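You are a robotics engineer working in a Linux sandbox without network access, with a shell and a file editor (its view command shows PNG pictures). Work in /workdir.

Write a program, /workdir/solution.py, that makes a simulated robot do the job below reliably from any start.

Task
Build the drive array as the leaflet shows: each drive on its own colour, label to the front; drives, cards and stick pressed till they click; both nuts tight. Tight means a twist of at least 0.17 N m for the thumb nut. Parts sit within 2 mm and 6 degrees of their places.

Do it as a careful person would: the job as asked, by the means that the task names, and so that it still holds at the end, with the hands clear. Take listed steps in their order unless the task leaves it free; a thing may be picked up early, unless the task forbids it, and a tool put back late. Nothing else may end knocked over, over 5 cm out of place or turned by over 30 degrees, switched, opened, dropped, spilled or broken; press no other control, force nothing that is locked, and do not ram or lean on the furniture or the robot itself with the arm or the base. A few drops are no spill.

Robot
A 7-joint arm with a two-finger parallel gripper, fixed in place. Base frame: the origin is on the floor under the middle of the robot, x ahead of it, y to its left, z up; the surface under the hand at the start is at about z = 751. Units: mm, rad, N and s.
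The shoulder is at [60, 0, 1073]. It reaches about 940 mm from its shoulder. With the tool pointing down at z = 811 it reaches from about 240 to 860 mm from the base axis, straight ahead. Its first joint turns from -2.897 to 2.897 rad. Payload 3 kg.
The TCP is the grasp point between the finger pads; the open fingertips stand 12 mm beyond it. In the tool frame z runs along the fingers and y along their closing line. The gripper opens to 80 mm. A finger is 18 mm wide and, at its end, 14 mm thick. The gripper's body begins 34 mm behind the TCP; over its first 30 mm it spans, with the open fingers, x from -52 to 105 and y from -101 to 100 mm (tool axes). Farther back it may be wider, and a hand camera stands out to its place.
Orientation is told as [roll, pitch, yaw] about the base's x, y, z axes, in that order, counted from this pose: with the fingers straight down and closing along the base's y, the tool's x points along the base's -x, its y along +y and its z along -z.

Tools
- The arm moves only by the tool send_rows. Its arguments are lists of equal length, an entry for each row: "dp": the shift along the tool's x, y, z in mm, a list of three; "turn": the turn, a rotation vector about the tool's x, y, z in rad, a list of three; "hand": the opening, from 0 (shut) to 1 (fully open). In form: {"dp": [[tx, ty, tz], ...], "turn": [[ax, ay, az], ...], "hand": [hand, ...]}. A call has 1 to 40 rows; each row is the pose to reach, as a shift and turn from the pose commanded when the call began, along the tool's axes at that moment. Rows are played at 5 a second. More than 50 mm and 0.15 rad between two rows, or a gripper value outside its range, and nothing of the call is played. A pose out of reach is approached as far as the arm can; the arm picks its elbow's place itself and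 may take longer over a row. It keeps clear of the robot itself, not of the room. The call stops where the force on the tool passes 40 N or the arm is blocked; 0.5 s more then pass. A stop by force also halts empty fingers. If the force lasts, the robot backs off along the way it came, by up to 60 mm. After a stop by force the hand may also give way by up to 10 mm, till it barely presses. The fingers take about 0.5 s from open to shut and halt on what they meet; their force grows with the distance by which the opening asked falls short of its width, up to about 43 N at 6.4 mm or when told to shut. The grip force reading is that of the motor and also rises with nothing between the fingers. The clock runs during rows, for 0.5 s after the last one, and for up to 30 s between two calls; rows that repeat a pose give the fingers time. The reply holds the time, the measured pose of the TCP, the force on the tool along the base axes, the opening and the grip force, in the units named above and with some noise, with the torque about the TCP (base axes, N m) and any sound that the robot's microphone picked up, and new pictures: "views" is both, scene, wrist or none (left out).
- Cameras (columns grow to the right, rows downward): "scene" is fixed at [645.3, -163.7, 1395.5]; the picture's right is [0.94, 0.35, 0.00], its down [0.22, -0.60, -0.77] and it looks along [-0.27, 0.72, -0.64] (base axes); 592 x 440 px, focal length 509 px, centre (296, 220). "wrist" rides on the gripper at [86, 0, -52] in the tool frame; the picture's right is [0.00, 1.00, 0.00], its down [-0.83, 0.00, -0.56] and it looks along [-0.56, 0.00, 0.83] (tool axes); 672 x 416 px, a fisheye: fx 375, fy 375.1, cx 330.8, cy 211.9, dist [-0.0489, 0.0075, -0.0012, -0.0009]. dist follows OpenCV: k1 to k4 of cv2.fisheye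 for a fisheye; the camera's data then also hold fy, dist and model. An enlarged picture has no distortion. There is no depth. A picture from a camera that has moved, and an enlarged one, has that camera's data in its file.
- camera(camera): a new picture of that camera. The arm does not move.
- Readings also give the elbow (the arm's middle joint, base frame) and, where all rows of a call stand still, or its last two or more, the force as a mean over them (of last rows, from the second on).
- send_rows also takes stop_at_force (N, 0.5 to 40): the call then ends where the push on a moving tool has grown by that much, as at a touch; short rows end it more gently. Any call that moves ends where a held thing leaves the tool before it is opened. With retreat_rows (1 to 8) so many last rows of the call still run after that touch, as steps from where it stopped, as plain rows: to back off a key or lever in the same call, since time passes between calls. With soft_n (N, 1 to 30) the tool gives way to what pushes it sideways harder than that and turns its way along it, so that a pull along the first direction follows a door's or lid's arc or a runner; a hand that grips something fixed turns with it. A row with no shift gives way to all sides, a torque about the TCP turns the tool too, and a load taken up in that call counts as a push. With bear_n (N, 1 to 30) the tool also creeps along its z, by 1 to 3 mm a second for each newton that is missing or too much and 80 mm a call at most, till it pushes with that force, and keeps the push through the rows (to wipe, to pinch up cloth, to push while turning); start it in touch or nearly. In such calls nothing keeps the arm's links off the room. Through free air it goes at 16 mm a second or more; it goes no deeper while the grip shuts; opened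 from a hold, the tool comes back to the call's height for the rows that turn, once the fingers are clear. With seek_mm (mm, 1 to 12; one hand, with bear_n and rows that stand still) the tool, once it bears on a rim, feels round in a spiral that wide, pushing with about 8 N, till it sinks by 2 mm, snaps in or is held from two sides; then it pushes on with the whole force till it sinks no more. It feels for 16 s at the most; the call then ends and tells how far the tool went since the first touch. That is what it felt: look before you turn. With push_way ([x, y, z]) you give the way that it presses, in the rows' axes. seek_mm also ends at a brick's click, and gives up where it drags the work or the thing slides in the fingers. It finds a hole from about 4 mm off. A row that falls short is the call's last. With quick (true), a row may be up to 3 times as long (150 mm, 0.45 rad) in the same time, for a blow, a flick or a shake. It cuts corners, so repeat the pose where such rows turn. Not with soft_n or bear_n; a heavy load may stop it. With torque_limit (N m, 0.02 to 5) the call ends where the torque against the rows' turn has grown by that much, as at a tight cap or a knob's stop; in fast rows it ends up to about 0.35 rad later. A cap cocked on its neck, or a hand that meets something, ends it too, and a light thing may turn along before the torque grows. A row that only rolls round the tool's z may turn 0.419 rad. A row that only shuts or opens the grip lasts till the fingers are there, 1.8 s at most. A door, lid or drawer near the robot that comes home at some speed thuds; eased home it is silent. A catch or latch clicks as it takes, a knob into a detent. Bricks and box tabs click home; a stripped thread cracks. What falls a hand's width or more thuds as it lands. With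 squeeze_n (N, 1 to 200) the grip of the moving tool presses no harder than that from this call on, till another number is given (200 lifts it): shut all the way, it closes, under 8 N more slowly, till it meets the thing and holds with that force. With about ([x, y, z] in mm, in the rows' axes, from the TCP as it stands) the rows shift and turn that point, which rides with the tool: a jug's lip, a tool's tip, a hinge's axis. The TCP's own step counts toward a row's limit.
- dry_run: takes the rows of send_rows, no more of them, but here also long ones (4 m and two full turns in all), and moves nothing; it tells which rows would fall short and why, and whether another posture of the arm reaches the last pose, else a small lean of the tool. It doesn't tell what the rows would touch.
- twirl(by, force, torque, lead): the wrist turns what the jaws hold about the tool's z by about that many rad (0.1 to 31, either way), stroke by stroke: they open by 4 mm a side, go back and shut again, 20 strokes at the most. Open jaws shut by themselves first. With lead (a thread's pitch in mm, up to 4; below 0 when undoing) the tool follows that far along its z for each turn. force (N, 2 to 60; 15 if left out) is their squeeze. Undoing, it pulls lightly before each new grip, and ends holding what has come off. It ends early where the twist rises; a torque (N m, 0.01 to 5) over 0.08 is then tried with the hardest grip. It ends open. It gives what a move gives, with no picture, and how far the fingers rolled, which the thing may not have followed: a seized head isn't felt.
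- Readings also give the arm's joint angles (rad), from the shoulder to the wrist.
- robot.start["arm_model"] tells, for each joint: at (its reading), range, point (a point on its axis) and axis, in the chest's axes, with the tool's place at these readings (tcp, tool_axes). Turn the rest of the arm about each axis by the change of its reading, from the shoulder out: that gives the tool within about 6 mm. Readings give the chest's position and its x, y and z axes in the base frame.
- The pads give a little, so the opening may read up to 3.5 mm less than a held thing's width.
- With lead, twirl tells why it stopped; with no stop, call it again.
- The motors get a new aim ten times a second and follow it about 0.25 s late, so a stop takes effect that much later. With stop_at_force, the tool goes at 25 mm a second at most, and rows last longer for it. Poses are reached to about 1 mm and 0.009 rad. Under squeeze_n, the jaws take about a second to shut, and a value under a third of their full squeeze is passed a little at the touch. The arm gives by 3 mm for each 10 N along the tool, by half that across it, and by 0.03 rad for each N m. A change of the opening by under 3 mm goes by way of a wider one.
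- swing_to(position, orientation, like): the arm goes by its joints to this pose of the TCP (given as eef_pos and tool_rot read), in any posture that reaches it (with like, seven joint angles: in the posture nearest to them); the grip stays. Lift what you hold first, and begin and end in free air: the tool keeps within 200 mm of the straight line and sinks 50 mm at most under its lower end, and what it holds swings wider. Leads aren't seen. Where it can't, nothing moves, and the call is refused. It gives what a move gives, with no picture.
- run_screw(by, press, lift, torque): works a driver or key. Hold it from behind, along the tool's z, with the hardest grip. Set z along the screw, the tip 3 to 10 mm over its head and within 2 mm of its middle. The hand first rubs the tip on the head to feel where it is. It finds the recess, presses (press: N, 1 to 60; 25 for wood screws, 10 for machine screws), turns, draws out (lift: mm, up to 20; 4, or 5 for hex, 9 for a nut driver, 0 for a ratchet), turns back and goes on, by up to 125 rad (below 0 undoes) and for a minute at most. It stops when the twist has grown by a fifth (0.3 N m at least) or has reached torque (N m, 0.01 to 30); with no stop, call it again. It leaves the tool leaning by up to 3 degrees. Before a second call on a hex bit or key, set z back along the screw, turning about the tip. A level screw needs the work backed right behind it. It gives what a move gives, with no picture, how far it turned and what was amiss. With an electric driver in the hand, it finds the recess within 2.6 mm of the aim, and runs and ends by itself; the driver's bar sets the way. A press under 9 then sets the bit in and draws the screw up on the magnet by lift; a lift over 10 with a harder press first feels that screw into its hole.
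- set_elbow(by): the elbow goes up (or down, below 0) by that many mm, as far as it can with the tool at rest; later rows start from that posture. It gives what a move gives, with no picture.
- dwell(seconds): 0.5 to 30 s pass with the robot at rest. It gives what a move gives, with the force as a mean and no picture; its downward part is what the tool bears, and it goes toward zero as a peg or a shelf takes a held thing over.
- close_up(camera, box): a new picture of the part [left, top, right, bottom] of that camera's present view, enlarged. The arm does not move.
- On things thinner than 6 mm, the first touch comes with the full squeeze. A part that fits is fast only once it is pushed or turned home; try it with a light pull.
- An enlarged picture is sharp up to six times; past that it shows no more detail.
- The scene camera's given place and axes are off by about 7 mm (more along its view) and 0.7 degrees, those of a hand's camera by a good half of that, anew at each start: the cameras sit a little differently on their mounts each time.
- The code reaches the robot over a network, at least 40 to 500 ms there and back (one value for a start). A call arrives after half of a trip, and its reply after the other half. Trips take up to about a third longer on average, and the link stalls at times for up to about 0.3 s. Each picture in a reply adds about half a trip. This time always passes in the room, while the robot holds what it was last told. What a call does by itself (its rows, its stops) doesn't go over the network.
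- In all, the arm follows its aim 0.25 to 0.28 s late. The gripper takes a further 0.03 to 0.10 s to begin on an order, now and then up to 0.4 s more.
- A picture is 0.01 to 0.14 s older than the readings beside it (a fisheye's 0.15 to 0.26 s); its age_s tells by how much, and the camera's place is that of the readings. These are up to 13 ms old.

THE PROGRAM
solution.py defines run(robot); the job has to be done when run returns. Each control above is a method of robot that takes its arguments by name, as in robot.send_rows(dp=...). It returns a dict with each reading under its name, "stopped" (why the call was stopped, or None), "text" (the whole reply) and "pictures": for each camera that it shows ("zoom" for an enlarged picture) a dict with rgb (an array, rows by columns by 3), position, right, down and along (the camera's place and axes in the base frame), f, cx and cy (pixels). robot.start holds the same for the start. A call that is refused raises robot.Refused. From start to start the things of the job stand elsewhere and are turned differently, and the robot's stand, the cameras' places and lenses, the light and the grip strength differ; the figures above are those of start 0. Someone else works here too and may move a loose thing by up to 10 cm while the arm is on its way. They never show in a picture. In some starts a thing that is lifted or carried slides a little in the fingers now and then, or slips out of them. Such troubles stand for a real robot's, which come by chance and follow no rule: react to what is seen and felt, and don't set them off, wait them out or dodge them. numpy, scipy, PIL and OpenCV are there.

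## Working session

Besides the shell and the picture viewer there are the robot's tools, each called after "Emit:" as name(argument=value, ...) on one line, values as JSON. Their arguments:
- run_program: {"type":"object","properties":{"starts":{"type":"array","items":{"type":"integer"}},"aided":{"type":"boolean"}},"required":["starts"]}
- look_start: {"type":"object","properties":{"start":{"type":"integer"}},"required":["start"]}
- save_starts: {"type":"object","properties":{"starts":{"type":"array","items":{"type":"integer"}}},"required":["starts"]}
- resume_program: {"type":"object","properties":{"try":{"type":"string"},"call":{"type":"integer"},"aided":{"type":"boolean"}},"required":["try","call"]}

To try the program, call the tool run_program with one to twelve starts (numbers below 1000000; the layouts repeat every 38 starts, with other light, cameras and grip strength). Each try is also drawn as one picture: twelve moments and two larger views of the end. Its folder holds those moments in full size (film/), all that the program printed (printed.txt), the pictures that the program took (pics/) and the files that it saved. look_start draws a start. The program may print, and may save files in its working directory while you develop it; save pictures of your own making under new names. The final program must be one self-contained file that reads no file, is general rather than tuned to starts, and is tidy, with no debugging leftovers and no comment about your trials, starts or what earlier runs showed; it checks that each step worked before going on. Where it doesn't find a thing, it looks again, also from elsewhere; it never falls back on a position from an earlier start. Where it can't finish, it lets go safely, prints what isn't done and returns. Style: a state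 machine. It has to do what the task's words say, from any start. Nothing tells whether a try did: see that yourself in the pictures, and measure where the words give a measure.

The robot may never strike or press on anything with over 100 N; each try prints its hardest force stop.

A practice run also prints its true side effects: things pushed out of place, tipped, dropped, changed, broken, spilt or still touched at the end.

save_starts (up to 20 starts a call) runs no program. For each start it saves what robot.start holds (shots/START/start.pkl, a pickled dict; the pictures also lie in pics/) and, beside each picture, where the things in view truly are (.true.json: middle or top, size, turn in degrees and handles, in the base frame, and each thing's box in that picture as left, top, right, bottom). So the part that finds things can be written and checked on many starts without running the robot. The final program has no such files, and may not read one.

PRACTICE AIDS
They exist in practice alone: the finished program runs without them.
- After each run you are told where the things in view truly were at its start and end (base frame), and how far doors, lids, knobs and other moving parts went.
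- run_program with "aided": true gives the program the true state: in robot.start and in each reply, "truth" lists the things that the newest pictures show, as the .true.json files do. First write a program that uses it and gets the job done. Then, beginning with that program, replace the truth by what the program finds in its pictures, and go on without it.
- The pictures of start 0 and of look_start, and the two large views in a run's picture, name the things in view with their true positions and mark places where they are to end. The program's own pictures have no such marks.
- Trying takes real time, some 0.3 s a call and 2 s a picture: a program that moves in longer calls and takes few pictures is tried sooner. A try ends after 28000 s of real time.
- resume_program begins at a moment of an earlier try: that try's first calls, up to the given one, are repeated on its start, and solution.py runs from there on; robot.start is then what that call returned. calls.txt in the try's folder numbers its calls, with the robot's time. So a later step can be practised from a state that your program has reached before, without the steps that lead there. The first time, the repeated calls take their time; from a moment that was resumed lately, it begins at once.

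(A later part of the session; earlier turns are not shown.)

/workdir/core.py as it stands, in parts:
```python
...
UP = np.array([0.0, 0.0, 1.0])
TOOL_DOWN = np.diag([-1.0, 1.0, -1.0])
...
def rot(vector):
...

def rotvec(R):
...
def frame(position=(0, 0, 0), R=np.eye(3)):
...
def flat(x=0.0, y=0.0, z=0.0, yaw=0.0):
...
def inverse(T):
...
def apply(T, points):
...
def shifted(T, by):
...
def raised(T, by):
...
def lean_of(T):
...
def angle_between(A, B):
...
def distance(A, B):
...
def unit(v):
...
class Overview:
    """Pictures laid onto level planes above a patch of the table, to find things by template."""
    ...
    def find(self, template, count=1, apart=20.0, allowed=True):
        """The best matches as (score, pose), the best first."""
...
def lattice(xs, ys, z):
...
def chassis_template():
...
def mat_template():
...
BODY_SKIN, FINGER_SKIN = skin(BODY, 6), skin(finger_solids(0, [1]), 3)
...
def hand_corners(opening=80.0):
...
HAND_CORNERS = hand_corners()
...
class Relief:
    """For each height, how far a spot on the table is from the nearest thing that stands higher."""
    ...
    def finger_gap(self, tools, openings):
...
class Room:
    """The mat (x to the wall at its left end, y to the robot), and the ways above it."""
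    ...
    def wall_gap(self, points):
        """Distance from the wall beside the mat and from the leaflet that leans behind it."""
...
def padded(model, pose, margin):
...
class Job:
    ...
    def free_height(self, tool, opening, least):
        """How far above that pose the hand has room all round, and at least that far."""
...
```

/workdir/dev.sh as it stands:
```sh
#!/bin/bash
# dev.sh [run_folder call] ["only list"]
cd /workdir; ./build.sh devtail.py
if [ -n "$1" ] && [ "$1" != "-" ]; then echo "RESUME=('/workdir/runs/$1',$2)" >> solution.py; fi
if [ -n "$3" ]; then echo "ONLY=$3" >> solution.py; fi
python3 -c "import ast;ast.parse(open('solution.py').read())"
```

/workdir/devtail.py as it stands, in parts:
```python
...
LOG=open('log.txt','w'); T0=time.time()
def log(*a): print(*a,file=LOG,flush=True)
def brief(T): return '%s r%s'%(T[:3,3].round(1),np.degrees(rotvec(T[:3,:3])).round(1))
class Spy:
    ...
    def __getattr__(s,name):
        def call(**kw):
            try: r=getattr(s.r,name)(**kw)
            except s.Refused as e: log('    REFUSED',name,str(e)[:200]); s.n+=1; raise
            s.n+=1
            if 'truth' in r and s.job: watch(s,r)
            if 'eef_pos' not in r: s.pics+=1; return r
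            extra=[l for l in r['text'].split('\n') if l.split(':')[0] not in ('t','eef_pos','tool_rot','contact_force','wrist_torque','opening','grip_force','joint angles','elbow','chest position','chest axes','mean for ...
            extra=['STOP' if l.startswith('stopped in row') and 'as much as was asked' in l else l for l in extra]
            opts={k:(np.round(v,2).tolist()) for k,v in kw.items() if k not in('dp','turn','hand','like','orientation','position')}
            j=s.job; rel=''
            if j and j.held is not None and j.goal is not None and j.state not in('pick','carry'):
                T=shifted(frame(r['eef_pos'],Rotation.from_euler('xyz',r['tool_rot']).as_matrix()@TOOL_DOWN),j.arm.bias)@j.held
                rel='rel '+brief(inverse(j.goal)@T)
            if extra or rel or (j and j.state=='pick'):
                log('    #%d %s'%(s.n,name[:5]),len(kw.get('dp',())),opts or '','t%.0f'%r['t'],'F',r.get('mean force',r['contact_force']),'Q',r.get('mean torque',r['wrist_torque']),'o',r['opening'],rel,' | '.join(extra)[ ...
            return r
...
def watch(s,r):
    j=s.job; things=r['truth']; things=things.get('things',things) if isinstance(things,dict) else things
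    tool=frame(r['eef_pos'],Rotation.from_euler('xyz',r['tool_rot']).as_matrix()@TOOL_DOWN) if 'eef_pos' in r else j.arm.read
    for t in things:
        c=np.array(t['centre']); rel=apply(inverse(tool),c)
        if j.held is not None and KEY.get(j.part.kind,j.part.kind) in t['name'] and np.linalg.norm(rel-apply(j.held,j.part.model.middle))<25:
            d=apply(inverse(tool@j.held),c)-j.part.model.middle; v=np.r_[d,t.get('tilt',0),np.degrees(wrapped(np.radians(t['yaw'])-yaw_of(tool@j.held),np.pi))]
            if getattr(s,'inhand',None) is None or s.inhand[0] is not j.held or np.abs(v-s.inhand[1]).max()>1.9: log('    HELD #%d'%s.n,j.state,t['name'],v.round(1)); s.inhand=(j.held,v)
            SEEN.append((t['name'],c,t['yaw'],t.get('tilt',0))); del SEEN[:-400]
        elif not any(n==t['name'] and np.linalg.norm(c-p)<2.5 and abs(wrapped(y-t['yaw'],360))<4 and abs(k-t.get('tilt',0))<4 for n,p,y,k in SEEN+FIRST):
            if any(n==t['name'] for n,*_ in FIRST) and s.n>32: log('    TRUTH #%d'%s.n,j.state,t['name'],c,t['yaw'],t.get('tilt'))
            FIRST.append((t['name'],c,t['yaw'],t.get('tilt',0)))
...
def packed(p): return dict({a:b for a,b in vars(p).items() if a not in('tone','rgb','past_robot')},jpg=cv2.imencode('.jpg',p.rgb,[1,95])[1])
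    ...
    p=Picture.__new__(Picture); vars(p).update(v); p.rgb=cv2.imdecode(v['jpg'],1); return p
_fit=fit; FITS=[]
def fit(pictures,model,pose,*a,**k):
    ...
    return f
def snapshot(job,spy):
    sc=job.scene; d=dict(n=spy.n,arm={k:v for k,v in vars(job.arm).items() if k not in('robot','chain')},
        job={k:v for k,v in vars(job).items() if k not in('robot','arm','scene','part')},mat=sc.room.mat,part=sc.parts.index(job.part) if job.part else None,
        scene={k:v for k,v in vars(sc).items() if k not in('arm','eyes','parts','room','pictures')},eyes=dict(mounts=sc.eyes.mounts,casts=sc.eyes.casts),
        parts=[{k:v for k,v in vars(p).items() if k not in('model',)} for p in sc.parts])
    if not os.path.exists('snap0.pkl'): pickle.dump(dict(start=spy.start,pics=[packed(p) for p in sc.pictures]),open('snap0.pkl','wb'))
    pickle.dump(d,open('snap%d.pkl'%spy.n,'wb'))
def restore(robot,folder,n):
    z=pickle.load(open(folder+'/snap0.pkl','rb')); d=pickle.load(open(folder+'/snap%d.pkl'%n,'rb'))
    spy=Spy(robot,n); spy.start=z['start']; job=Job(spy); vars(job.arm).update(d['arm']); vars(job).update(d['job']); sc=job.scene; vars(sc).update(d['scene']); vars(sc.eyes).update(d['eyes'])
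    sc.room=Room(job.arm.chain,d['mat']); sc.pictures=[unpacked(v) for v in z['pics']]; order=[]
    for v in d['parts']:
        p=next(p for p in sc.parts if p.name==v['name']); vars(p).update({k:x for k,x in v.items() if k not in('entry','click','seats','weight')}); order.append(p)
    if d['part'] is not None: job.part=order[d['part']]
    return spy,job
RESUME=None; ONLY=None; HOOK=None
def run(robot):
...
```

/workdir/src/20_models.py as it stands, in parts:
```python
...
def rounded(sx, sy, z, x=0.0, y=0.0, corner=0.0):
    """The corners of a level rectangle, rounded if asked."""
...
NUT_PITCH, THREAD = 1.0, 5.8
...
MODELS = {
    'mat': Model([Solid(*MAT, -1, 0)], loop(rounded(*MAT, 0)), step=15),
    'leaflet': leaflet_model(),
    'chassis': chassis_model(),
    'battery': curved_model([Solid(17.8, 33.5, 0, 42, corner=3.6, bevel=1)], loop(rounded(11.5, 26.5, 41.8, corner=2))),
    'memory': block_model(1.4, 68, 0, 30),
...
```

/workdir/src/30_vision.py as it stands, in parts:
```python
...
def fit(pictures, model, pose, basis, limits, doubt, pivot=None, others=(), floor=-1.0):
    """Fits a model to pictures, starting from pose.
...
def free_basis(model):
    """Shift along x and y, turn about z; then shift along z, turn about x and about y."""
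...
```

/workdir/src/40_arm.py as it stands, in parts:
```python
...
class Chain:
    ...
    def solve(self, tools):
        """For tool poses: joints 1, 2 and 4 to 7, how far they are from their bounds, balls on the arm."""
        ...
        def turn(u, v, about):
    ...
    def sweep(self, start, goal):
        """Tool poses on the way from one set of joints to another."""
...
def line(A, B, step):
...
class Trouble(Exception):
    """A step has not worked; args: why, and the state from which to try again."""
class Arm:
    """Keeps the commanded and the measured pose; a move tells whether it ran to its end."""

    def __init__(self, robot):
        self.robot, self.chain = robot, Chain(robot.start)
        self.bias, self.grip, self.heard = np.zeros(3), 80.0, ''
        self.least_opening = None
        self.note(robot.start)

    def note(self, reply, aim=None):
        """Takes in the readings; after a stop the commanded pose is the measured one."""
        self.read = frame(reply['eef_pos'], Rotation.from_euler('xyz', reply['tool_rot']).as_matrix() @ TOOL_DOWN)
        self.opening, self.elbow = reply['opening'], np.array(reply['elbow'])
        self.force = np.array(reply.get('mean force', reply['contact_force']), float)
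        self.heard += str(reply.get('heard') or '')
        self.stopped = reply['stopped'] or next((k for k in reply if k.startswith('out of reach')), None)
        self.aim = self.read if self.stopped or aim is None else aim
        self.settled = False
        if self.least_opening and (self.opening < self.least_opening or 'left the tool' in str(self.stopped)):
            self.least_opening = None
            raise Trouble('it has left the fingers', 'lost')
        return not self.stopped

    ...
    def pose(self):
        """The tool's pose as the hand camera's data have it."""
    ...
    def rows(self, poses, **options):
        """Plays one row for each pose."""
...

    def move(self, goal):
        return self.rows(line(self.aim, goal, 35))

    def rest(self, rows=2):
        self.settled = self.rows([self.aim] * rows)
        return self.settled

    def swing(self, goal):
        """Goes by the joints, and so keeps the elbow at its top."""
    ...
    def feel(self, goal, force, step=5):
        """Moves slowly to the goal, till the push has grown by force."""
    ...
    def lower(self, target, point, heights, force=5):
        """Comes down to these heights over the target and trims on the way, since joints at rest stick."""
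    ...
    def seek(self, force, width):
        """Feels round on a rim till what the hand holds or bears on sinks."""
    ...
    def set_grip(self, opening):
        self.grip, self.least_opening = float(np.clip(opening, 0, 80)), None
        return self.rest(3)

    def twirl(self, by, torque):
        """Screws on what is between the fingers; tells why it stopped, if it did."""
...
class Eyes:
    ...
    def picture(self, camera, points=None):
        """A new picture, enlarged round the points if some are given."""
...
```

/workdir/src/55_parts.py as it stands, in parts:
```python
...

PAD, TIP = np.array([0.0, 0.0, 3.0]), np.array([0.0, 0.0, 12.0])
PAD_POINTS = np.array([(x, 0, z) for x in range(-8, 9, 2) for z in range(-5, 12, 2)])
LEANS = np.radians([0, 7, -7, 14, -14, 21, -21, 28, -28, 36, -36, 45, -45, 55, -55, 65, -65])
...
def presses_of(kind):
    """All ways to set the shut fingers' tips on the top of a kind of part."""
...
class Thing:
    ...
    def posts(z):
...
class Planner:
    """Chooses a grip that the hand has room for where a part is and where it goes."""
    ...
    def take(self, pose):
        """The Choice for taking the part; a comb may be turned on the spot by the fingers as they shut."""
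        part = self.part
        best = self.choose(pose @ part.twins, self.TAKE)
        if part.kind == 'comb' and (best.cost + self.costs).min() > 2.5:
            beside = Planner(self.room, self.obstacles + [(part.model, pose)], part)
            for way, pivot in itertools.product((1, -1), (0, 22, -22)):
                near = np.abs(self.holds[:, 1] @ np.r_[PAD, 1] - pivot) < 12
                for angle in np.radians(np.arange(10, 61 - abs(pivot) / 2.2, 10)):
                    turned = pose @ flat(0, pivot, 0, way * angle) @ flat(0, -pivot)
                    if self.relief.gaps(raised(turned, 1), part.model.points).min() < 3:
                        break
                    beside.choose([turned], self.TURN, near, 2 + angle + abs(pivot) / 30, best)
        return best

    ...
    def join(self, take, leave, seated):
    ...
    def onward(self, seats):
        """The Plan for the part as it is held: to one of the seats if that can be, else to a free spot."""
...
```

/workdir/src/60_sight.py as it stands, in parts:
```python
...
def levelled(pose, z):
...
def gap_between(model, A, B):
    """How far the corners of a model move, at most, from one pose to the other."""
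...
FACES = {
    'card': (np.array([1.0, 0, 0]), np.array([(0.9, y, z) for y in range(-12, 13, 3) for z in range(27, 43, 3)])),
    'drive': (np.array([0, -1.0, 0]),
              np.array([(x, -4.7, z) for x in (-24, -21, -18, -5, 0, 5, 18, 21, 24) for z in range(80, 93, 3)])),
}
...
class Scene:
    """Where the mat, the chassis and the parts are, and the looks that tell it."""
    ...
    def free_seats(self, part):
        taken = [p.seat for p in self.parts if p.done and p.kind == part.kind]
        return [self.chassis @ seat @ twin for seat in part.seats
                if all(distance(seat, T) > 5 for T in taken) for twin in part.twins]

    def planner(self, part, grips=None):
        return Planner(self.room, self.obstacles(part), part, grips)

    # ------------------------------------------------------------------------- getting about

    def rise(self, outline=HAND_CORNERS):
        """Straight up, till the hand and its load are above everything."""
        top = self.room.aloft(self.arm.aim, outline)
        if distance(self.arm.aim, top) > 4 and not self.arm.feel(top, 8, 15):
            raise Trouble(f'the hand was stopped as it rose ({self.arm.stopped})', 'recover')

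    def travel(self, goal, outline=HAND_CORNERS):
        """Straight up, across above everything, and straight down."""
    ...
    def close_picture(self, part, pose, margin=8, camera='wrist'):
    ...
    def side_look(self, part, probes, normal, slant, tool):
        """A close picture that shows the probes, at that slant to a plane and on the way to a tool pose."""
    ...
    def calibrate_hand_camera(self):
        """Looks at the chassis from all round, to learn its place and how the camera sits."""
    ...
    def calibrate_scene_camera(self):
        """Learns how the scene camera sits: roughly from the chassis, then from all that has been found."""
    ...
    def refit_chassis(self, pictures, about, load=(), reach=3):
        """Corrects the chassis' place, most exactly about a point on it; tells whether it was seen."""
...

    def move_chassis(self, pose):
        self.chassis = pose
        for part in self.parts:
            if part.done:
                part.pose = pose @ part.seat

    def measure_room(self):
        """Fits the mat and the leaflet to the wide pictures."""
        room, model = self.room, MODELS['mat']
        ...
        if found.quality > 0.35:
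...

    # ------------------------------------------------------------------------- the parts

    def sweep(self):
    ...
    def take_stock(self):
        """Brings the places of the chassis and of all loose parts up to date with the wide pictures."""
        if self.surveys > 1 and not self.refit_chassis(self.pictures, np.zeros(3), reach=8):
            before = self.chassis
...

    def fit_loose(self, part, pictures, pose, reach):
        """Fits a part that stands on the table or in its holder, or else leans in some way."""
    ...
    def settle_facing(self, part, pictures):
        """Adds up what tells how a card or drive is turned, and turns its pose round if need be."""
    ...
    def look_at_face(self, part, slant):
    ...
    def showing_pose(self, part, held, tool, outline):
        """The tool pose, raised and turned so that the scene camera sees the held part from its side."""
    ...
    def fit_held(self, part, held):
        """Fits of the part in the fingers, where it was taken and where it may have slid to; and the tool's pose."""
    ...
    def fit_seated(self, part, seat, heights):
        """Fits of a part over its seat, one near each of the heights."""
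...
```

```bash
cd /workdir && python3 - <<'EOF'
import re
def sub(path, old, new, count=1):
    s=open(path).read(); assert old in s, (path, old); open(path,'w').write(s.replace(old,new,count))
a='src/40_arm.py'
sub(a,"        self.least_opening = None\n        self.note(robot.start)","        self.holding = False\n        self.note(robot.start)\n        self.home = self.read")
sub(a,"""        if self.least_opening and (self.opening < self.least_opening or 'left the tool' in str(self.stopped)):
            self.least_opening = None
""","""        if self.holding and (self.opening < self.SHUT or 'left the tool' in str(self.stopped)):
            self.holding = False
""")
sub(a,'''a move tells whether it ran to its end."""
''','''a move tells whether it ran to its end."""
    SHUT = 0.3
''')
sub(a,"""    def rest(self, rows=2):
        self.settled = self.rows([self.aim] * rows)""","""    def rest(self, rows=2, **options):
        self.settled = self.rows([self.aim] * rows, **options)""")
sub(a,"""        self.grip, self.least_opening = float(np.clip(opening, 0, 80)), None
        return self.rest(3)
""","""        self.grip, self.holding = float(np.clip(opening, 0, 80)), False
        return self.rest(3)

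    def shut_gently(self):
        self.grip = 0.0
        self.rest(20, squeeze_n=5)
        self.rest(5, squeeze_n=200)

    def weigh(self):
        self.rest(8)
        return -self.force[2]
""")
sub(a,"""    def move(self, goal):
        return self.rows(line(self.aim, goal, 35))

""","")
p='src/55_parts.py'
sub(p,"""                    if self.relief.gaps(raised(turned, 1), part.model.points).min() < 3:
""","""                    if min(self.relief.gaps(raised(turned, 1), part.model.points).min(),
                           self.room.wall_gap(apply(turned, part.model.corners)).min()) < 3:
""")
s='src/60_sight.py'
t=open(s).read()
i=t.index("    def measure_room(self):"); j=t.index("    # ------------------------------------------------------------------------- the parts")
t=t[:i]+'''    def measure_mat(self):
        room, model = self.room, MODELS['mat']
        rough = Overview(self.pictures, room.mat, (940, 520), 4).find(mat_template())[0][1]
        rough = levelled(rough @ flat(yaw=np.pi * (rough[:3, 0] @ room.mat[:3, 0] < 0)), self.chassis[2, 3])
        self.room = Room(room.chain, fit(self.pictures, model, rough, free_basis(model)[:3], [5, 5, 3], [3, 3, 3]).pose)

    def measure_leaflet(self):
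        model = MODELS['leaflet']
        found = fit(self.pictures + [self.eyes.picture('scene')], model, self.room.mat @ flat(-60, -260),
                    free_basis(model)[:3], [60, 30, 30], [30, 20, 20], np.zeros(3))
        if found.quality > 0.35:
            self.room.leaflet = found.pose

    def find_chassis(self, pictures):
        """Finds the chassis anew, wherever it has been moved to; tells whether it was seen."""
        if self.refit_chassis(pictures, np.zeros(3), reach=8):
            return True
        before = self.chassis
        self.move_chassis(Overview(pictures, before, (520, 520), 3).find(chassis_template())[0][1])
        if self.refit_chassis(pictures, np.zeros(3), reach=6):
            return True
        self.move_chassis(before)
        return False

'''+t[j:]
i=t.index("        if self.surveys > 1 and not self.refit_chassis"); j=t.index("        for part in self.parts:\n            if not part.done and part.pose is not None and self.fit_loose")
t=t[:i]+t[j:]
t=t.replace("Brings the places of the chassis and of all loose parts","Brings the places of all loose parts")
t=t.replace('''    # ------------------------------------------------------------------------- getting about
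''','''    def free_height(self, part, tool, opening, least):
        """How far above that pose the hand has room all round, and at least that far."""
        relief = Relief(self.room.mat, self.obstacles(part))
        heights = least + np.arange(0, 160, 5.0)
        tools = np.array([raised(tool, h) for h in heights])
        gaps = np.minimum(relief.finger_gap(tools, opening), relief.gaps(tools, BODY_SKIN).min(-1))
        return heights[np.argmax(np.r_[gaps[:-1] > 6, True])]

    def cost_of_order(self, first, second):
        """What the two parts of a step cost the planner if they are set in in this order."""
        seats = self.free_seats(first)
        plan = self.planner(first).plan(first.pose, seats)
        seat = min(seats, key=lambda T: gap_between(first.model, T, plan.end))
        obstacles = [(model, seat if pose is first.pose else pose) for model, pose in self.obstacles(second)]
        seats = [T for T in self.free_seats(second) if distance(T, seat) > 5]
        return min(plan.cost, 99) + min(Planner(self.room, obstacles, second).plan(second.pose, seats).cost, 50)

    # ------------------------------------------------------------------------- getting about
''')
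open(s,'w').write(t)
EOF
cat > src/70_job.py <<'EOF'

# ----------------------------------------------------------------------------- the job

class Job:
    """The state machine: each state is a method that returns the next one's name.

    part: the one in work; held: its pose in the tool's axes; goal: where it is taken to;
    target: the tool's pose when it is there; proud: how far above its seat it was left.
    """
    PATIENCE, TORQUE = 7, 0.25

    def __init__(self, robot):
        self.arm = Arm(robot)
        self.scene = Scene(self.arm)
        self.state, self.setbacks = 'orient', 0
        self.part = self.plan = self.held = self.origin = self.goal = self.target = None
        self.proud, self.felt_home, self.stalled = 0.0, False, False

    def step(self):
        try:
            self.state = getattr(self, self.state)()
        except Trouble as trouble:
            why, self.state = trouble.args
            print(f'{self.part.name if self.part else "chassis"}: {why}')
            self.setbacks += 1
            if self.setbacks > self.PATIENCE:
                self.state = 'give_up'

    # ------------------------------------------------------------------------- taking stock

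    def orient(self):
        arm, scene = self.arm, self.scene
        if self.setbacks:
            arm.swing(flat(yaw=-0.1 * self.setbacks) @ arm.home @ flat(yaw=0.7 * (-1) ** self.setbacks))
        if not (scene.orient({camera: scene.eyes.picture(camera) for camera in ('wrist', 'scene')})
                and scene.calibrate_hand_camera()):
            scene.room = None
            raise Trouble('it was not found', 'orient')
        return 'survey'

    def survey(self):
        scene = self.scene
        scene.sweep()
        scene.measure_mat()
        scene.take_stock()
        if any(part.pose is None for part in scene.parts) and scene.surveys < 3:
            return 'survey'
        scene.travel(self.arm.home)
        if not scene.calibrate_scene_camera():
            raise Trouble('the scene camera does not show it', 'orient')
        scene.measure_leaflet()
        self.setbacks = 0
        return 'choose'

    def search(self):
        scene = self.scene
        self.clear_hand()
        scene.sweep()
        scene.find_chassis(scene.pictures)
        scene.take_stock()
        return 'choose'

    def choose(self):
        waiting = [part for part in self.scene.parts if not part.done]
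        if not waiting:
            return 'finish'
        due = [part for part in waiting if part.step == waiting[0].step and part.pose is not None]
        if len(due) == 2:
            cost = self.scene.cost_of_order(*due)
            if cost > 2 and self.scene.cost_of_order(*due[::-1]) < cost - 0.1:
                due.reverse()
        self.part = (due or waiting)[0]
        if not due:
            raise Trouble('it was not found', 'search')
        return 'locate'

    # ------------------------------------------------------------------------- taking a part

    def make_plan(self):
        self.plan = self.scene.planner(self.part).plan(self.part.pose, self.scene.free_seats(self.part))
        if np.isinf(self.plan.cost):
            raise Trouble('the hand has no room for it', 'search')
        return self.plan.start @ self.plan.grip.hold

    def clearing(self, tool):
        """How far the hand has to rise from that pose to be above the part."""
        return apply(self.part.pose, self.part.model.corners)[:, 2].max() - apply(tool, HAND_CORNERS)[:, 2].min()

    def locate(self):
        part, scene = self.part, self.scene
        self.clear_hand()
        tool, top = self.make_plan(), apply(part.pose, UP * 0.8 * part.model.height)
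        pictures = [scene.side_look(part, top + lattice((-6, 6), (-6, 6), 0), tool[:3, 1], 0.55, tool)]
        found = scene.fit_loose(part, pictures, part.pose, 5)
        if found.quality < 0.75:
            found = max(found, scene.fit_loose(part, pictures, part.pose, 14), key=lambda f: f.quality)
        if found.quality < 0.45:
            raise Trouble('it is not where it was', 'search')
        part.pose = found.pose
        scene.settle_facing(part, pictures)
        for slant in (0.35, 0.5, 0.65):
            if part.kind in FACES and part.facing < 0.7:
                scene.look_at_face(part, slant)

        tool = self.make_plan()
        scene.travel(raised(tool, scene.free_height(part, tool, 80, self.clearing(tool) + 25)))
        pictures.append(scene.close_picture(part, part.pose))
        found = scene.fit_loose(part, pictures, part.pose, 2)
        if scene.fit_loose(part, pictures[1:], found.pose, 1).quality < 0.4:
            raise Trouble('it is not where it was', 'search')
        self.plan = self.plan._replace(start=found.pose @ inverse(part.pose) @ self.plan.start)
        part.pose = found.pose
        return 'pick'

    def grasp_pose(self):
        """The planned grip with the fingers closing level, so that they do not lever the part."""
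        start, hold = self.plan.start, self.plan.grip.hold
        upright = start[2, 3] < self.scene.room.table + 3 and lean_of(start) < 0.07
        R = ((levelled(start, 0) if upright else start) @ hold)[:3, :3]
        R = rot(np.cross(R[:, 1], unit(R[:, 1] * [1, 1, 0]))) @ R
        return frame(apply(start @ hold, PAD) - R @ PAD, R)

    def pick(self):
        part, arm, grip, tool = self.part, self.arm, self.plan.grip, self.grasp_pose()
        arm.set_grip(self.plan.openings[0])
        tare, above = arm.weigh(), self.clearing(tool)
        if not arm.lower(tool, PAD, (above + 14, above + 6, 8, 0)):
            raise Trouble('the fingers met something beside it', 'locate')
        error = inverse(arm.pose) @ tool
        if part.turns == 1 and angle_between(self.plan.start, part.pose) > 0.1:
            arm.shut_gently()
        else:
            arm.set_grip(0)
        if not max(grip.width - 4.5, arm.SHUT) < arm.opening < grip.width + 1.5:
            arm.set_grip(self.plan.openings[0])
            raise Trouble('the fingers did not close on it', 'locate')
        self.held = frame(error[:3, 3] * [1, 0, 1], rot(rotvec(error[:3, :3]) * [0, 1, 0])) @ inverse(grip.hold)
        self.origin, self.stalled, arm.holding, part.pose = self.plan.start, False, True, None
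        taken_at = arm.aim
        if not arm.feel(raised(taken_at, 22), 5) or arm.weigh() - tare > part.weight + 1:
            arm.feel(taken_at, 5, 2)
            self.let_go(self.origin, self.plan.openings[0])
            raise Trouble('it did not come free of its holder', 'locate')
        return 'carry'

    def outline(self):
        """Corners of the hand and its load, which may have slid a little."""
        load = apply(self.held, self.part.model.corners)
        return np.vstack([hand_corners(self.arm.opening), load, load - 10 * self.held[:3, 2]])

    def carry(self):
        scene, outline = self.scene, self.outline()
        scene.travel(scene.showing_pose(self.part, self.held, self.plan.end @ inverse(self.held), outline), outline)
        return 'examine'

    def examine(self):
        """Measures how the part lies in the fingers, and plans anew if it has slid."""
        part, scene = self.part, self.scene
        fits, tool = scene.fit_held(part, self.held)
        best = max(fits, key=lambda f: f.quality)
        slid = best.quality > max(fits[0].quality + 0.1, 0.5) and gap_between(part.model, best.pose, tool @ self.held) > 2.5
        if slid or (self.stalled and best.quality > 0.6):
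            self.held = inverse(tool) @ (best if slid else fits[0]).pose
            planner = scene.planner(part, [self.plan.grip._replace(hold=inverse(self.held))])
            plan = planner.onward(scene.free_seats(part) if self.plan.seated else [])
            if plan and np.isfinite(plan.cost):
                self.plan = plan
        self.goal = self.plan.end
        if not self.plan.seated:
            return 'park'
        seat = min(scene.free_seats(part), key=lambda T: gap_between(part.model, T, self.goal))
        part.seat, self.proud = inverse(scene.chassis) @ seat, self.goal[2, 3] - seat[2, 3]
        return 'align'

    def let_go(self, pose, opening):
        """Opens the fingers, leaving the part at that pose, and draws them up from it."""
        arm = self.arm
        arm.set_grip(opening)
        self.held, self.part.pose = None, pose
        way = self.scene.free_height(self.part, arm.aim, arm.grip, self.clearing(arm.aim) + 8)
        if not arm.feel(raised(arm.aim, way), 5, 8):
            raise Trouble('the fingers caught on something', 'recover')

    def clear_hand(self):
        self.scene.rise()
        self.arm.grip = 80.0

    def set_down(self, goal):
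        arm, scene, tool = self.arm, self.scene, goal @ inverse(self.held)
        scene.travel(raised(tool, scene.free_height(self.part, tool, arm.opening, 30)), self.outline())
        if arm.lower(tool, self.held[:3, 3], (14, 6), 3):
            arm.feel(raised(arm.aim, -14), 3, 1)
        self.let_go(levelled(arm.pose @ self.held, goal[2, 3]), self.plan.openings[1])

    def park(self):
        """Stands the part on the mat, to take it with another grip."""
        self.part.parked += 1
        self.set_down(self.goal)
        if self.part.parked > 3:
            raise Trouble('no grip takes it to its seat', 'locate')
        return 'locate'

    # ------------------------------------------------------------------------- setting a part in

    def align(self):
        part, scene, arm = self.part, self.scene, self.arm
        tool, outline = scene.chassis @ part.seat @ inverse(self.held), self.outline()
        scene.travel(raised(tool, scene.free_height(part, tool, arm.opening, part.entry + 22)), outline)
        if not scene.check_chassis(part.seat[:3, 3], [(part.model, arm.pose @ self.held)]):
            scene.travel(arm.home, outline)
            scene.find_chassis([scene.eyes.picture('scene')])
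            self.plan = self.plan._replace(end=raised(scene.chassis @ part.seat, self.proud))
            raise Trouble('the chassis is not where it was', 'carry')
        self.goal = scene.chassis @ part.seat
        self.target = self.goal @ inverse(self.held)
        return 'insert'

    def height_left(self):
        return self.arm.pose[2, 3] - self.target[2, 3]

    def sink(self, level, force, step=1):
        """Feels down to that height over the seat; tells whether it got there."""
        self.arm.feel(raised(self.arm.aim, level - self.height_left()), force, step)
        return self.height_left() < level + 1.5

    def slide_in(self, bottom, force):
        """Feels the part down to that height over its seat, seeking its way where it catches."""
        arm = self.arm
        while self.height_left() > bottom + 1.5 and not arm.heard:
            left = self.height_left()
            if 14 < left < self.part.entry - 14:
                arm.rest(3)
                arm.aim = shifted(arm.aim, np.round(0.12 * arm.force * [1, 1, 0]))
                free = self.sink(max(left - 20, 10, bottom), force, 3)
            else:
                free = self.sink(max(left - 20, bottom), force)
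            left = self.height_left()
            if not free and left > bottom + 1.5:
                arm.seek(min(force, 10), 4)
                if self.height_left() > left - 1.5:
                    return False
        return True

    def push_home(self, force):
        """Sets the part in and presses it down; tells whether it was felt or heard to be home."""
        part, arm = self.part, self.arm
        if not self.slide_in(min(part.entry - 4, 9) if part.click else 0, force):
            return False
        if not arm.heard:
            self.sink(-7, 16 if part.click else force)
        if part.click and not arm.heard:
            self.sink(-12, 30)
        return -2.5 < self.height_left() < (2.5 if arm.heard else 1.7)

    def safe_force(self):
        """The push that neither turns the part in the fingers nor jams it on the posts."""
        lever = np.linalg.norm(apply(inverse(self.held), PAD)[:2])
        return float(np.clip(300 / (lever + 12), 5, 6 if self.part.kind in ON_POSTS else 16))

    def insert(self):
        part, arm = self.part, self.arm
        arm.heard, self.felt_home, bottom = '', False, THREAD if part.kind == 'nut' else self.proud
        arm.lower(self.target, self.held[:3, 3], part.entry + np.array([14, 8, 3]))
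        if self.height_left() > part.entry + 6:
            entered = False
        elif bottom > 1:
            entered = self.slide_in(bottom + (part.kind == 'nut'), self.safe_force())
        else:
            entered = self.push_home(self.safe_force())
            self.felt_home = entered and (bool(arm.heard) or not part.click)
        if not (entered or arm.heard) and arm.feel(raised(arm.aim, 12), 4, 2):
            self.stalled = True
            raise Trouble('it does not go in', 'carry')
        return 'release'

    def release(self):
        self.proud = max(self.height_left(), 0.0)
        self.let_go(self.goal, self.plan.openings[1])
        return 'check'

    def check(self):
        """Looks whether the part is down in its seat."""
        part = self.part
        self.clear_hand()
        fits = self.scene.fit_seated(part, self.goal, np.arange(0, self.proud + 10, 3))
        best = max(fits, key=lambda f: f.quality)
        self.proud = best.pose[2, 3] - self.goal[2, 3]
        if self.felt_home:
            home = self.proud < 2 or best.quality < max(fits[0].quality + 0.25, 0.6)
        else:
            home = self.proud < 1.5 and best.quality > 0.6 and not part.click and part.kind != 'nut'
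        if home:
            part.done, part.pose, self.setbacks = True, self.goal, 0
            return 'choose'
        if best.quality < 0.35:
            part.pose = None
            raise Trouble('it is not at its seat', 'search')
        part.pose = best.pose
        return 'tighten' if part.kind == 'nut' else 'press'

    def press(self):
        """Presses the part home with the tips of the shut fingers."""
        part, scene, arm = self.part, self.scene, self.arm
        planner = scene.planner(part, presses_of(part.kind)) if presses_of(part.kind) else None
        costs = planner.costs + planner.choose([self.goal], {0: 0}).cost if planner else np.array([np.inf])
        if np.isinf(costs.min()) or self.proud > 14 or self.felt_home:
            raise Trouble('it is not down in its seat', 'locate')
        self.target = self.goal @ planner.holds[costs.argmin()]
        arm.set_grip(0)
        scene.travel(raised(self.target, scene.free_height(part, self.target, 0, self.proud + 20)))
        arm.heard = ''
        arm.lower(self.target, TIP, self.proud + np.array([12, 6]))
        self.felt_home = self.push_home(10)
        if not self.felt_home:
            raise Trouble('it cannot be pressed home', 'locate')
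        self.proud = 0.0
        return 'check'

    def screw_down(self, seat, proud):
        """Twirls the nut that stands so far above its seat till it is tight; tells whether it is."""
        arm, scene = self.arm, self.scene
        tools = np.array([frame(seat[:3, 3] + UP * (19 + proud), turn[:3, :3] @ TOOL_DOWN) for turn in self.part.twins])
        tool = tools[np.abs(arm.chain.solve(tools).joints[:, 5] + 1.8).argmin()]
        scene.travel(raised(tool, 45))
        arm.set_grip(34)
        heights = (24, 16, 6, 0)
        for _ in range(5):
            if not arm.lower(tool, PAD, heights):
                break
            stop = arm.twirl(4 * np.pi, self.TORQUE)
            if stop:
                arm.set_grip(36)
                return 'twist' in stop
            tool, heights = raised(tool, arm.pose[2, 3] - tool[2, 3]), (5, 0)
        return False

    def tighten(self):
        self.felt_home = self.screw_down(self.goal, self.proud)
        if not self.felt_home:
            raise Trouble('it has not come tight', 'check')
        return 'check'

    # ------------------------------------------------------------------------- mishaps and the end

    def lost(self):
        """The part has slipped: at its seat, where it stood, or on the way."""
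        part, arm = self.part, self.arm
        arm.rest(5)
        if arm.opening > arm.SHUT:
            arm.holding = self.stalled = True
            return 'carry'
        pose, self.held = arm.pose @ self.held, None
        if part.seat is not None and distance(pose, raised(self.goal, part.entry / 2)) < part.entry / 2 + 10:
            self.felt_home, self.proud = False, part.entry
            return 'check'
        if distance(pose, self.origin) < 40:
            part.pose = self.origin
            return 'locate'
        return 'search'

    def recover(self):
        """The arm has met something; it draws up, and leaves what it holds if that is stuck."""
        arm = self.arm
        arm.rest(5)
        if self.held is not None and arm.feel(raised(arm.aim, 20), 8, 2):
            self.stalled = True
            return 'carry'
        if self.held is not None:
            arm.set_grip(self.plan.openings[1])
            self.held = None
        arm.rows(line(arm.aim, raised(arm.aim, 40), 4), soft_n=2)
        return 'search' if self.part else 'orient'

    def finish(self):
        """Tries the first nut again, since the second one draws the plate down too."""
        self.part = next(p for p in self.scene.parts if p.kind == 'nut' and p is not self.part)
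        if not self.screw_down(self.part.pose, 0.0):
            raise Trouble('it has not come tight', 'finish')
        self.scene.travel(self.arm.home)
        print('The drive array is built.')
        return 'end'

    def give_up(self):
        try:
            if self.held is not None:
                plan = self.scene.planner(self.part, [self.plan.grip._replace(hold=inverse(self.held))]).onward([])
                self.set_down(plan.end if plan and np.isfinite(plan.cost) else self.origin)
            if self.scene.room:
                self.scene.rise()
        except Trouble as trouble:
            print(trouble.args[0])
        print('Not done:', ', '.join(p.name for p in self.scene.parts if not p.done) or 'the last try of the nuts')
        return 'end'


def run(robot):
    job = Job(robot)
    while job.state != 'end':
        job.step()
EOF
python3 - <<'EOF'
def sub(path, old, new, count=1):
    s=open(path).read(); assert old in s, (path, old); open(path,'w').write(s.replace(old,new,count))
sub('/workdir/src/55_parts.py',"\nPAD, TIP =","ON_POSTS = ('comb', 'sleeve', 'plate', 'nut')\n\nPAD, TIP =")
sub('/workdir/src/60_sight.py','''    def move_chassis(self, pose):''','''    def check_chassis(self, about, load=()):
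        """Refits the chassis from where the hand is, with whichever camera shows it."""
        corners = apply(self.chassis, rounded(250, 132, 20))
        return any(self.refit_chassis([self.eyes.picture(camera, corners)], about, load) for camera in ('wrist', 'scene'))

    def move_chassis(self, pose):''')
EOF
```

```text
(no output)
```

```bash
cd /workdir && python3 - <<'EOF'
def sub(path, old, new, count=1):
    s=open(path).read(); assert old in s, (path, old); open(path,'w').write(s.replace(old,new,count))
j='src/70_job.py'; a='src/40_arm.py'
sub(a,"self.bias, self.grip, self.heard = np.zeros(3), 80.0, ''\n        self.holding = False","self.bias, self.grip = np.zeros(3), 80.0\n        self.holding = self.clicked = False")
sub(a,"self.heard += str(reply.get('heard') or '')","self.clicked |= any(sound in str(reply.get('heard')) for sound in ('snap', 'click'))")
s=open(j).read()
s=s.replace("arm.heard, self.felt_home, bottom = '', False,","arm.clicked, self.felt_home, bottom = False, False,").replace("arm.heard = ''","arm.clicked = False").replace("bool(arm.heard)","arm.clicked").replace("arm.heard","arm.clicked")
open(j,'w').write(s)
sub(j,"""        part.pose = best.pose
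        return 'tighten' if""","""        part.pose = best.pose
        if self.felt_home:
            raise Trouble('it is not down in its seat', 'tighten' if part.kind == 'nut' else 'locate')
        return 'tighten' if""")
sub(j," or self.proud > 14 or self.felt_home:"," or self.proud > 14:")
sub(j,"""        fits, tool = scene.fit_held(part, self.held)
""","""        if self.stalled:
            self.follow_chassis()
        fits, tool = scene.fit_held(part, self.held)
""")
sub(j,"""    def examine(self):
""","""    def follow_chassis(self):
        before = self.scene.chassis
        self.scene.find_chassis([self.scene.eyes.picture('scene', padded(MODELS['chassis'], before, 100))])
        if self.plan.seated:
            self.plan = self.plan._replace(end=self.scene.chassis @ inverse(before) @ self.plan.end)

    def examine(self):
""")
sub(j,"""            scene.find_chassis([scene.eyes.picture('scene')])
            self.plan = self.plan._replace(end=raised(scene.chassis @ part.seat, self.proud))
""","""            self.follow_chassis()
""")
s=open(j).read()
i=s.index("    def lost(self):"); k=s.index("    def finish(self):")
s=s[:i]+'''    def trace(self):
        """Where to look for a part that the fingers no longer hold: at its seat, where it stood, or all over."""
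        part, pose, self.held = self.part, self.arm.pose @ self.held, None
        if part.seat is not None:
            self.goal = self.scene.chassis @ part.seat
            if distance(pose, raised(self.goal, np.clip(pose[2, 3] - self.goal[2, 3], 0, part.entry + 10))) < 10:
                self.felt_home, self.proud = False, part.entry
                return 'check'
        if distance(pose, self.origin) < 40:
            part.pose = self.origin
            return 'locate'
        return 'search'

    def lost(self):
        arm = self.arm
        arm.rest(5)
        arm.holding = self.stalled = arm.opening > arm.SHUT
        return 'carry' if arm.holding else self.trace()

    def recover(self):
        """The arm has met something; it draws up, and leaves what it holds if that is stuck."""
        arm, state = self.arm, 'search' if self.part else 'orient'
        if self.held is not None:
            self.stalled = True
            if arm.feel(raised(arm.aim, 20), 8, 2):
                return 'carry'
            arm.set_grip(self.plan.openings[1])
            state = self.trace()
        arm.rows(line(arm.aim, raised(arm.aim, 40), 4), soft_n=2)
        return state

'''+s[k:]
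open(j,'w').write(s)

d='devtail.py'
sub(d,"""            if j and j.held is not None and j.goal is not None and j.state not in('pick','carry'):
                T=shifted(frame(r['eef_pos'],Rotation.from_euler('xyz',r['tool_rot']).as_matrix()@TOOL_DOWN),j.arm.bias)@j.held
                rel='rel '+brief(inverse(j.goal)@T)
            if extra or rel or (j and j.state=='pick'):""","""            T=j and shifted(frame(r['eef_pos'],Rotation.from_euler('xyz',r['tool_rot']).as_matrix()@TOOL_DOWN),j.arm.bias)
            if j and j.held is not None and j.state in('insert','park'): rel='rel '+brief(inverse(j.goal)@T@j.held)
            elif j and j.state in('press','tighten'): rel='tcp '+str(apply(inverse(j.goal),T[:3,3]).round(1))+(' left %.1f'%(T[2,3]-j.target[2,3]) if j.state=='press' else '')
            extra=[l for l in extra if not l.startswith('stops so far')]
            if extra or rel or (j and j.state=='pick' and kw.get('dp') and not np.any(kw['dp'])):""")
sub(d,"if j.held is not None and KEY.get(j.part.kind,j.part.kind) in t['name'] and","if j.held is not None and KEY.get(j.part.kind,j.part.kind) in t['name'] and (j.part.kind!='drive' or j.part.colours[1] in t['name']) and")
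sub(d,"part.model.middle))<25:","part.model.middle))<35:")
s=open(d).read()
i=s.index("_fit=fit; FITS=[]"); k=s.index("def snapshot")
s=s[:i]+'''FITS=[]
def keep(tag,model,pictures,pose,f,more=''):
    name=next((n for n,m in MODELS.items() if m is model),'?')
    log('    fit',len(FITS),tag,name,'q%.2f'%f.quality,[len(e.points) for e in f.edges],'d',brief(inverse(pose)@f.pose),more)
    FITS.append(0); pickle.dump((name,[packed(p) for p in pictures],pose,f.pose),open('fit%03d.pkl'%(len(FITS)-1),'wb'))
_fit=fit; LAST=[]
def fit(pictures,model,pose,*a,**k):
    f=_fit(pictures,model,pose,*a,**k); LAST[:]=[pictures]
    if len(pictures)<=2 and model is MODELS['chassis'] and JOB and JOB[0].state!='orient': keep('',model,pictures,pose,f)
    return f
JOB=[]
_loose,_held,_seated=Scene.fit_loose,Scene.fit_held,Scene.fit_seated
def loose(s,part,pictures,pose,reach):
    f=_loose(s,part,pictures,pose,reach)
    if len(pictures)<=2: keep('loose',part.model,pictures,pose,f)
    return f
def held_(s,part,held):
    fits,tool=_held(s,part,held); b=max(fits,key=lambda f:f.quality)
    keep('held',part.model,LAST[0],tool@held,b,'nom q%.2f %s'%(fits[0].quality,(inverse(tool@held)@fits[0].pose)[:3,3].round(1))); return fits,tool
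def seated(s,part,seat,heights):
    fits=_seated(s,part,seat,heights); b=max(fits,key=lambda f:f.quality)
    keep('seated',part.model,LAST[0],seat,b,' '.join('%d'%(100*f.quality) for f in fits[:8])); return fits
Scene.fit_loose,Scene.fit_held,Scene.fit_seated=loose,held_,seated
'''+s[k:]
s=s.replace("mat=sc.room.mat,part=","mat=sc.room.mat,leaflet=sc.room.leaflet,part=").replace("sc.room=Room(job.arm.chain,d['mat']);","sc.room=Room(job.arm.chain,d['mat']); sc.room.leaflet=d['leaflet'];")
s=s.replace("if k not in('entry','click','seats','weight')","if k not in('entry','click','seats','weight','early')")
i=s.index("RESUME=None;")
s=s[:i]+'''RESUME=None; ONLY=None; HOOK=None; Job.PATIENCE=4
_print=print
def print(*a,**k):
    if not k: _print('TROUBLE',*a,file=LOG,flush=True)
    _print(*a,**k)
def run(robot):
    if RESUME: spy,job=restore(robot,*RESUME)
    else: spy=Spy(robot); job=Job(spy)
    spy.job=job; last=None; JOB[:]=[job]; skipped=0
    if HOOK and HOOK(job): return
    while job.state!='end':
        st=job.state
        if job.scene.room and st in('choose','locate','insert','tighten','examine','pick','check','press','search','lost','finish'): snapshot(job,spy)
        if st=='choose':
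            if last in('survey','search'):
                if last=='survey': log('mount',job.scene.eyes.mounts,'chassis',brief(job.scene.chassis),'mat',brief(job.scene.room.mat))
                for p in job.scene.parts:
                    if not p.done: log('   at',p.name,None if p.pose is None else brief(p.pose),round(p.facing,2) or '')
            if ONLY: job.scene.parts.sort(key=lambda p:not any(k in p.name for k in ONLY))
            if ONLY and all(p.done for p in job.scene.parts if any(k in p.name for k in ONLY)): break
        log('#%d pic%d %s %s (%.0fs)'%(spy.n,spy.pics,st,job.part.name if job.part and st=='locate' else '',time.time()-T0))
        try: job.step()
        except Exception: log(traceback.format_exc()); _print('CRASH',traceback.format_exc()[-400:]); break
        if st=='locate' and job.state=='pick':
            p=job.plan; h=p.grip.hold
            log('    plan %.1f w%.0f lean%.0f pad'%(p.cost,p.grip.width,np.degrees(lean_of(h))),apply(h,PAD).round(1),np.round(p.openings,1),p.seated,'z%.0f'%(p.end[2,3]-752),'turn%.0f'%np.degrees(angle_between(p.start,job.part.pose)) if job.part.turns==1 else '',round(job.part.facing,2) or '')
        if st=='give_up' and job.part and skipped<2:
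            skipped+=1; job.part.done=True; job.part.seat=job.part.seats[0] if job.part.seat is None else job.part.seat; job.held=None; job.arm.holding=False; job.state='choose'; job.setbacks=0
        last=st
    _print('done',sum(p.done for p in job.scene.parts)-skipped,'real %.0fs'%(time.time()-T0))
'''
open(d,'w').write(s)
EOF
./dev.sh && cat > lint.py <<'EOF'
import ast,sys,builtins
src=open(sys.argv[1]).read(); t=ast.parse(src)
defined=set(dir(builtins))
for n in ast.walk(t):
    if isinstance(n,(ast.FunctionDef,ast.ClassDef)): defined.add(n.name)
    elif isinstance(n,ast.Name) and isinstance(n.ctx,ast.Store): defined.add(n.id)
    elif isinstance(n,ast.arg): defined.add(n.arg)
    elif isinstance(n,ast.alias): defined.add((n.asname or n.name).split('.')[0])
    elif isinstance(n,ast.ExceptHandler) and n.name: defined.add(n.name)
used={n.id for n in ast.walk(t) if isinstance(n,ast.Name) and isinstance(n.ctx,ast.Load)}
attrs={n.attr for n in ast.walk(t) if isinstance(n,ast.Attribute) and isinstance(n.ctx,ast.Load)}
strs={n.value for n in ast.walk(t) if isinstance(n,ast.Constant) and isinstance(n.value,str)}
print('undefined',used-defined)
print('unused',[n.name for n in ast.walk(t) if isinstance(n,(ast.FunctionDef,ast.ClassDef)) and n.name not in used|attrs|strs and not n.name.startswith('__')])
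stored={n.attr for n in ast.walk(t) if isinstance(n,ast.Attribute) and isinstance(n.ctx,ast.Store)}|{n.name for n in ast.walk(t) if isinstance(n,ast.FunctionDef)}|defined
own={n.attr for n in ast.walk(t) if isinstance(n,ast.Attribute) and ast.unparse(n.value).split('.')[-1] in('self','scene','arm','part','room','eyes','planner')}
print('unknown attrs',own-stored)
print('unread attrs',{n.attr for n in ast.walk(t) if isinstance(n,ast.Attribute) and isinstance(n.ctx,ast.Store)}-attrs)
for f in ast.walk(t):
    if isinstance(f,ast.FunctionDef):
        st={n.id for n in ast.walk(f) if isinstance(n,ast.Name) and isinstance(n.ctx,ast.Store)}|{a.arg for a in f.args.args}; ld={n.id for n in ast.walk(f) if isinstance(n,ast.Name) and isinstance(n.ctx,ast.Load)}
        top={n.id for b in t.body if isinstance(b,ast.Assign) for n in ast.walk(b) if isinstance(n,ast.Name)}|{b.name for b in t.body if isinstance(b,(ast.FunctionDef,ast.ClassDef))}|set(dir(builtins))|{'np','cv2','itertools','functools','Rotation','least_squares'}
        inner={a.arg for n in ast.walk(f) if isinstance(n,(ast.Lambda,ast.FunctionDef)) for a in n.args.args+([n.args.vararg] if n.args.vararg else [])+([n.args.kwarg] if n.args.kwarg else [])}|{n.name for n in ast.walk(f) if isinstance(n,(ast.FunctionDef,ast.ExceptHandler))}
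        if st-ld-{'_','self'}: print('unused local',f.name,st-ld-{'_','self'})
        if ld-st-top-inner: print('free',f.name,ld-st-top-inner)
print('long',[i+1 for i,l in enumerate(src.split('\n')) if len(l)>125])
EOF
python3 lint.py core.py
```

```text
undefined set()
unused ['run']
unknown attrs {'mean'}
unread attrs set()
free gather {'model', 'others', 'pictures', 'floor'}
free posed {'basis', 'start', 'pictures'}
free misfit {'sets', 'posed', 'doubt'}
free pair {'posts'}
free cost {'others', 'slant', 'normal', 'joints_next', 'probes', 'self'}
long [1605]
```

Emit:
run_program(starts=[30], aided=true)

```text
start 30: the program ran to its end; ended at 1790 s after 870 calls; force stops 2, the hardest at 40 N; side effects: none; picture: runs/028_start30/film.png
truly, at the start (base frame, mm): array chassis middle [478.0, 390.0, 826.0], turned 36.0 degrees; guide comb middle [235.0, 685.0, 782.0], turned 145.0 degrees; long sleeve middle [237.0, 602.0, 780.0], turned -98.0 degrees; guide comb middle [54.0, 644.0, 782.0], turned 110.0 degrees; long sleeve middle [354.0, 426.0, 780.0], turned 95.0 degrees; top plate middle [177.0, 460.0, 762.0], turned -142.0 degrees; black fan middle [621.0, 127.0, 782.0], turned -139.0 degrees; white dust filter middle [726.0, 249.0, 788.0], turned -47.0 degrees; purple cache battery middle [481.0, 100.0, 773.0], turned 152.0 degrees; red array drive middle [357.0, 556.0, 813.0], turned -62.0 degrees; yellow array drive middle [304.0, 528.0, 813.0], turned -62.0 degrees; green array drive middle [384.0, 571.0, 813.0], turned -62.0 degrees; blue array drive middle [331.0, 542.0, 813.0], turned -62.0 degrees; thumb nut middle [78.0, 498.0, 762.0], turned 45.0 degrees; thumb nut middle [351.0, 219.0, 762.0], turned -172.0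 degrees; red controller card middle [646.0, 299.0, 790.0], turned -47.0 degrees
truly, at the end (base frame, mm): array chassis middle [479.0, 390.0, 826.0], turned 36.0 degrees; guide comb middle [445.0, 366.0, 796.0], turned -143.0 degrees; long sleeve middle [544.0, 108.0, 780.0], turned -37.0 degrees; guide comb middle [54.0, 644.0, 782.0], turned 110.0 degrees; long sleeve middle [444.0, 364.0, 854.0], turned -33.0 degrees; top plate middle [478.0, 391.0, 893.0], turned 36.0 degrees; black fan middle [534.0, 448.0, 796.0], turned -144.0 degrees; white dust filter middle [560.0, 467.0, 796.0], turned -144.0 degrees; purple cache battery middle [414.0, 296.0, 787.0], turned 36.0 degrees; red array drive middle [500.0, 361.0, 827.0], turned 36.0 degrees; yellow array drive middle [486.0, 381.0, 827.0], turned 36.0 degrees; green array drive middle [471.0, 400.0, 827.0], turned 36.0 degrees; blue array drive middle [457.0, 419.0, 827.0], turned 36.0 degrees; thumb nut middle [78.0, 498.0, 762.0], turned 45.0 degrees; thumb nut middle [444.0, 365.0, 897.0], turned 105.0 degrees; red controller card middle [417.0, 346.0, 799.0], turned 36.0 degrees
second comb: the hand has no room for it
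second comb: the hand has no room for it
second comb: the hand has no room for it
second comb: the hand has no room for it
second comb: the hand has no room for it
Not done: second comb, first sleeve, second sleeve, green drive, blue drive, yellow drive, red drive, top plate, first thumb nut, second thumb nut
second sleeve: it does not go in
second sleeve: it does not go in
second sleeve: it does not go in
second sleeve: it does not go in
second sleeve: it does not go in
Not done: second sleeve, green drive, blue drive, yellow drive, red drive, top plate, first thumb nut, second thumb nut
first thumb nut: it has not come tight
first thumb nut: it has not come tight
first thumb nut: it has not come tight
first thumb nut: the arm was stopped on its way (the force on the tool passed its limit at 40 N (the readings are from after the stop); the commanded pose is now the measured one)
first thumb nut: it did not come free of its holder
Not done: first thumb nut, second thumb nut
done 13 real 1608s
```

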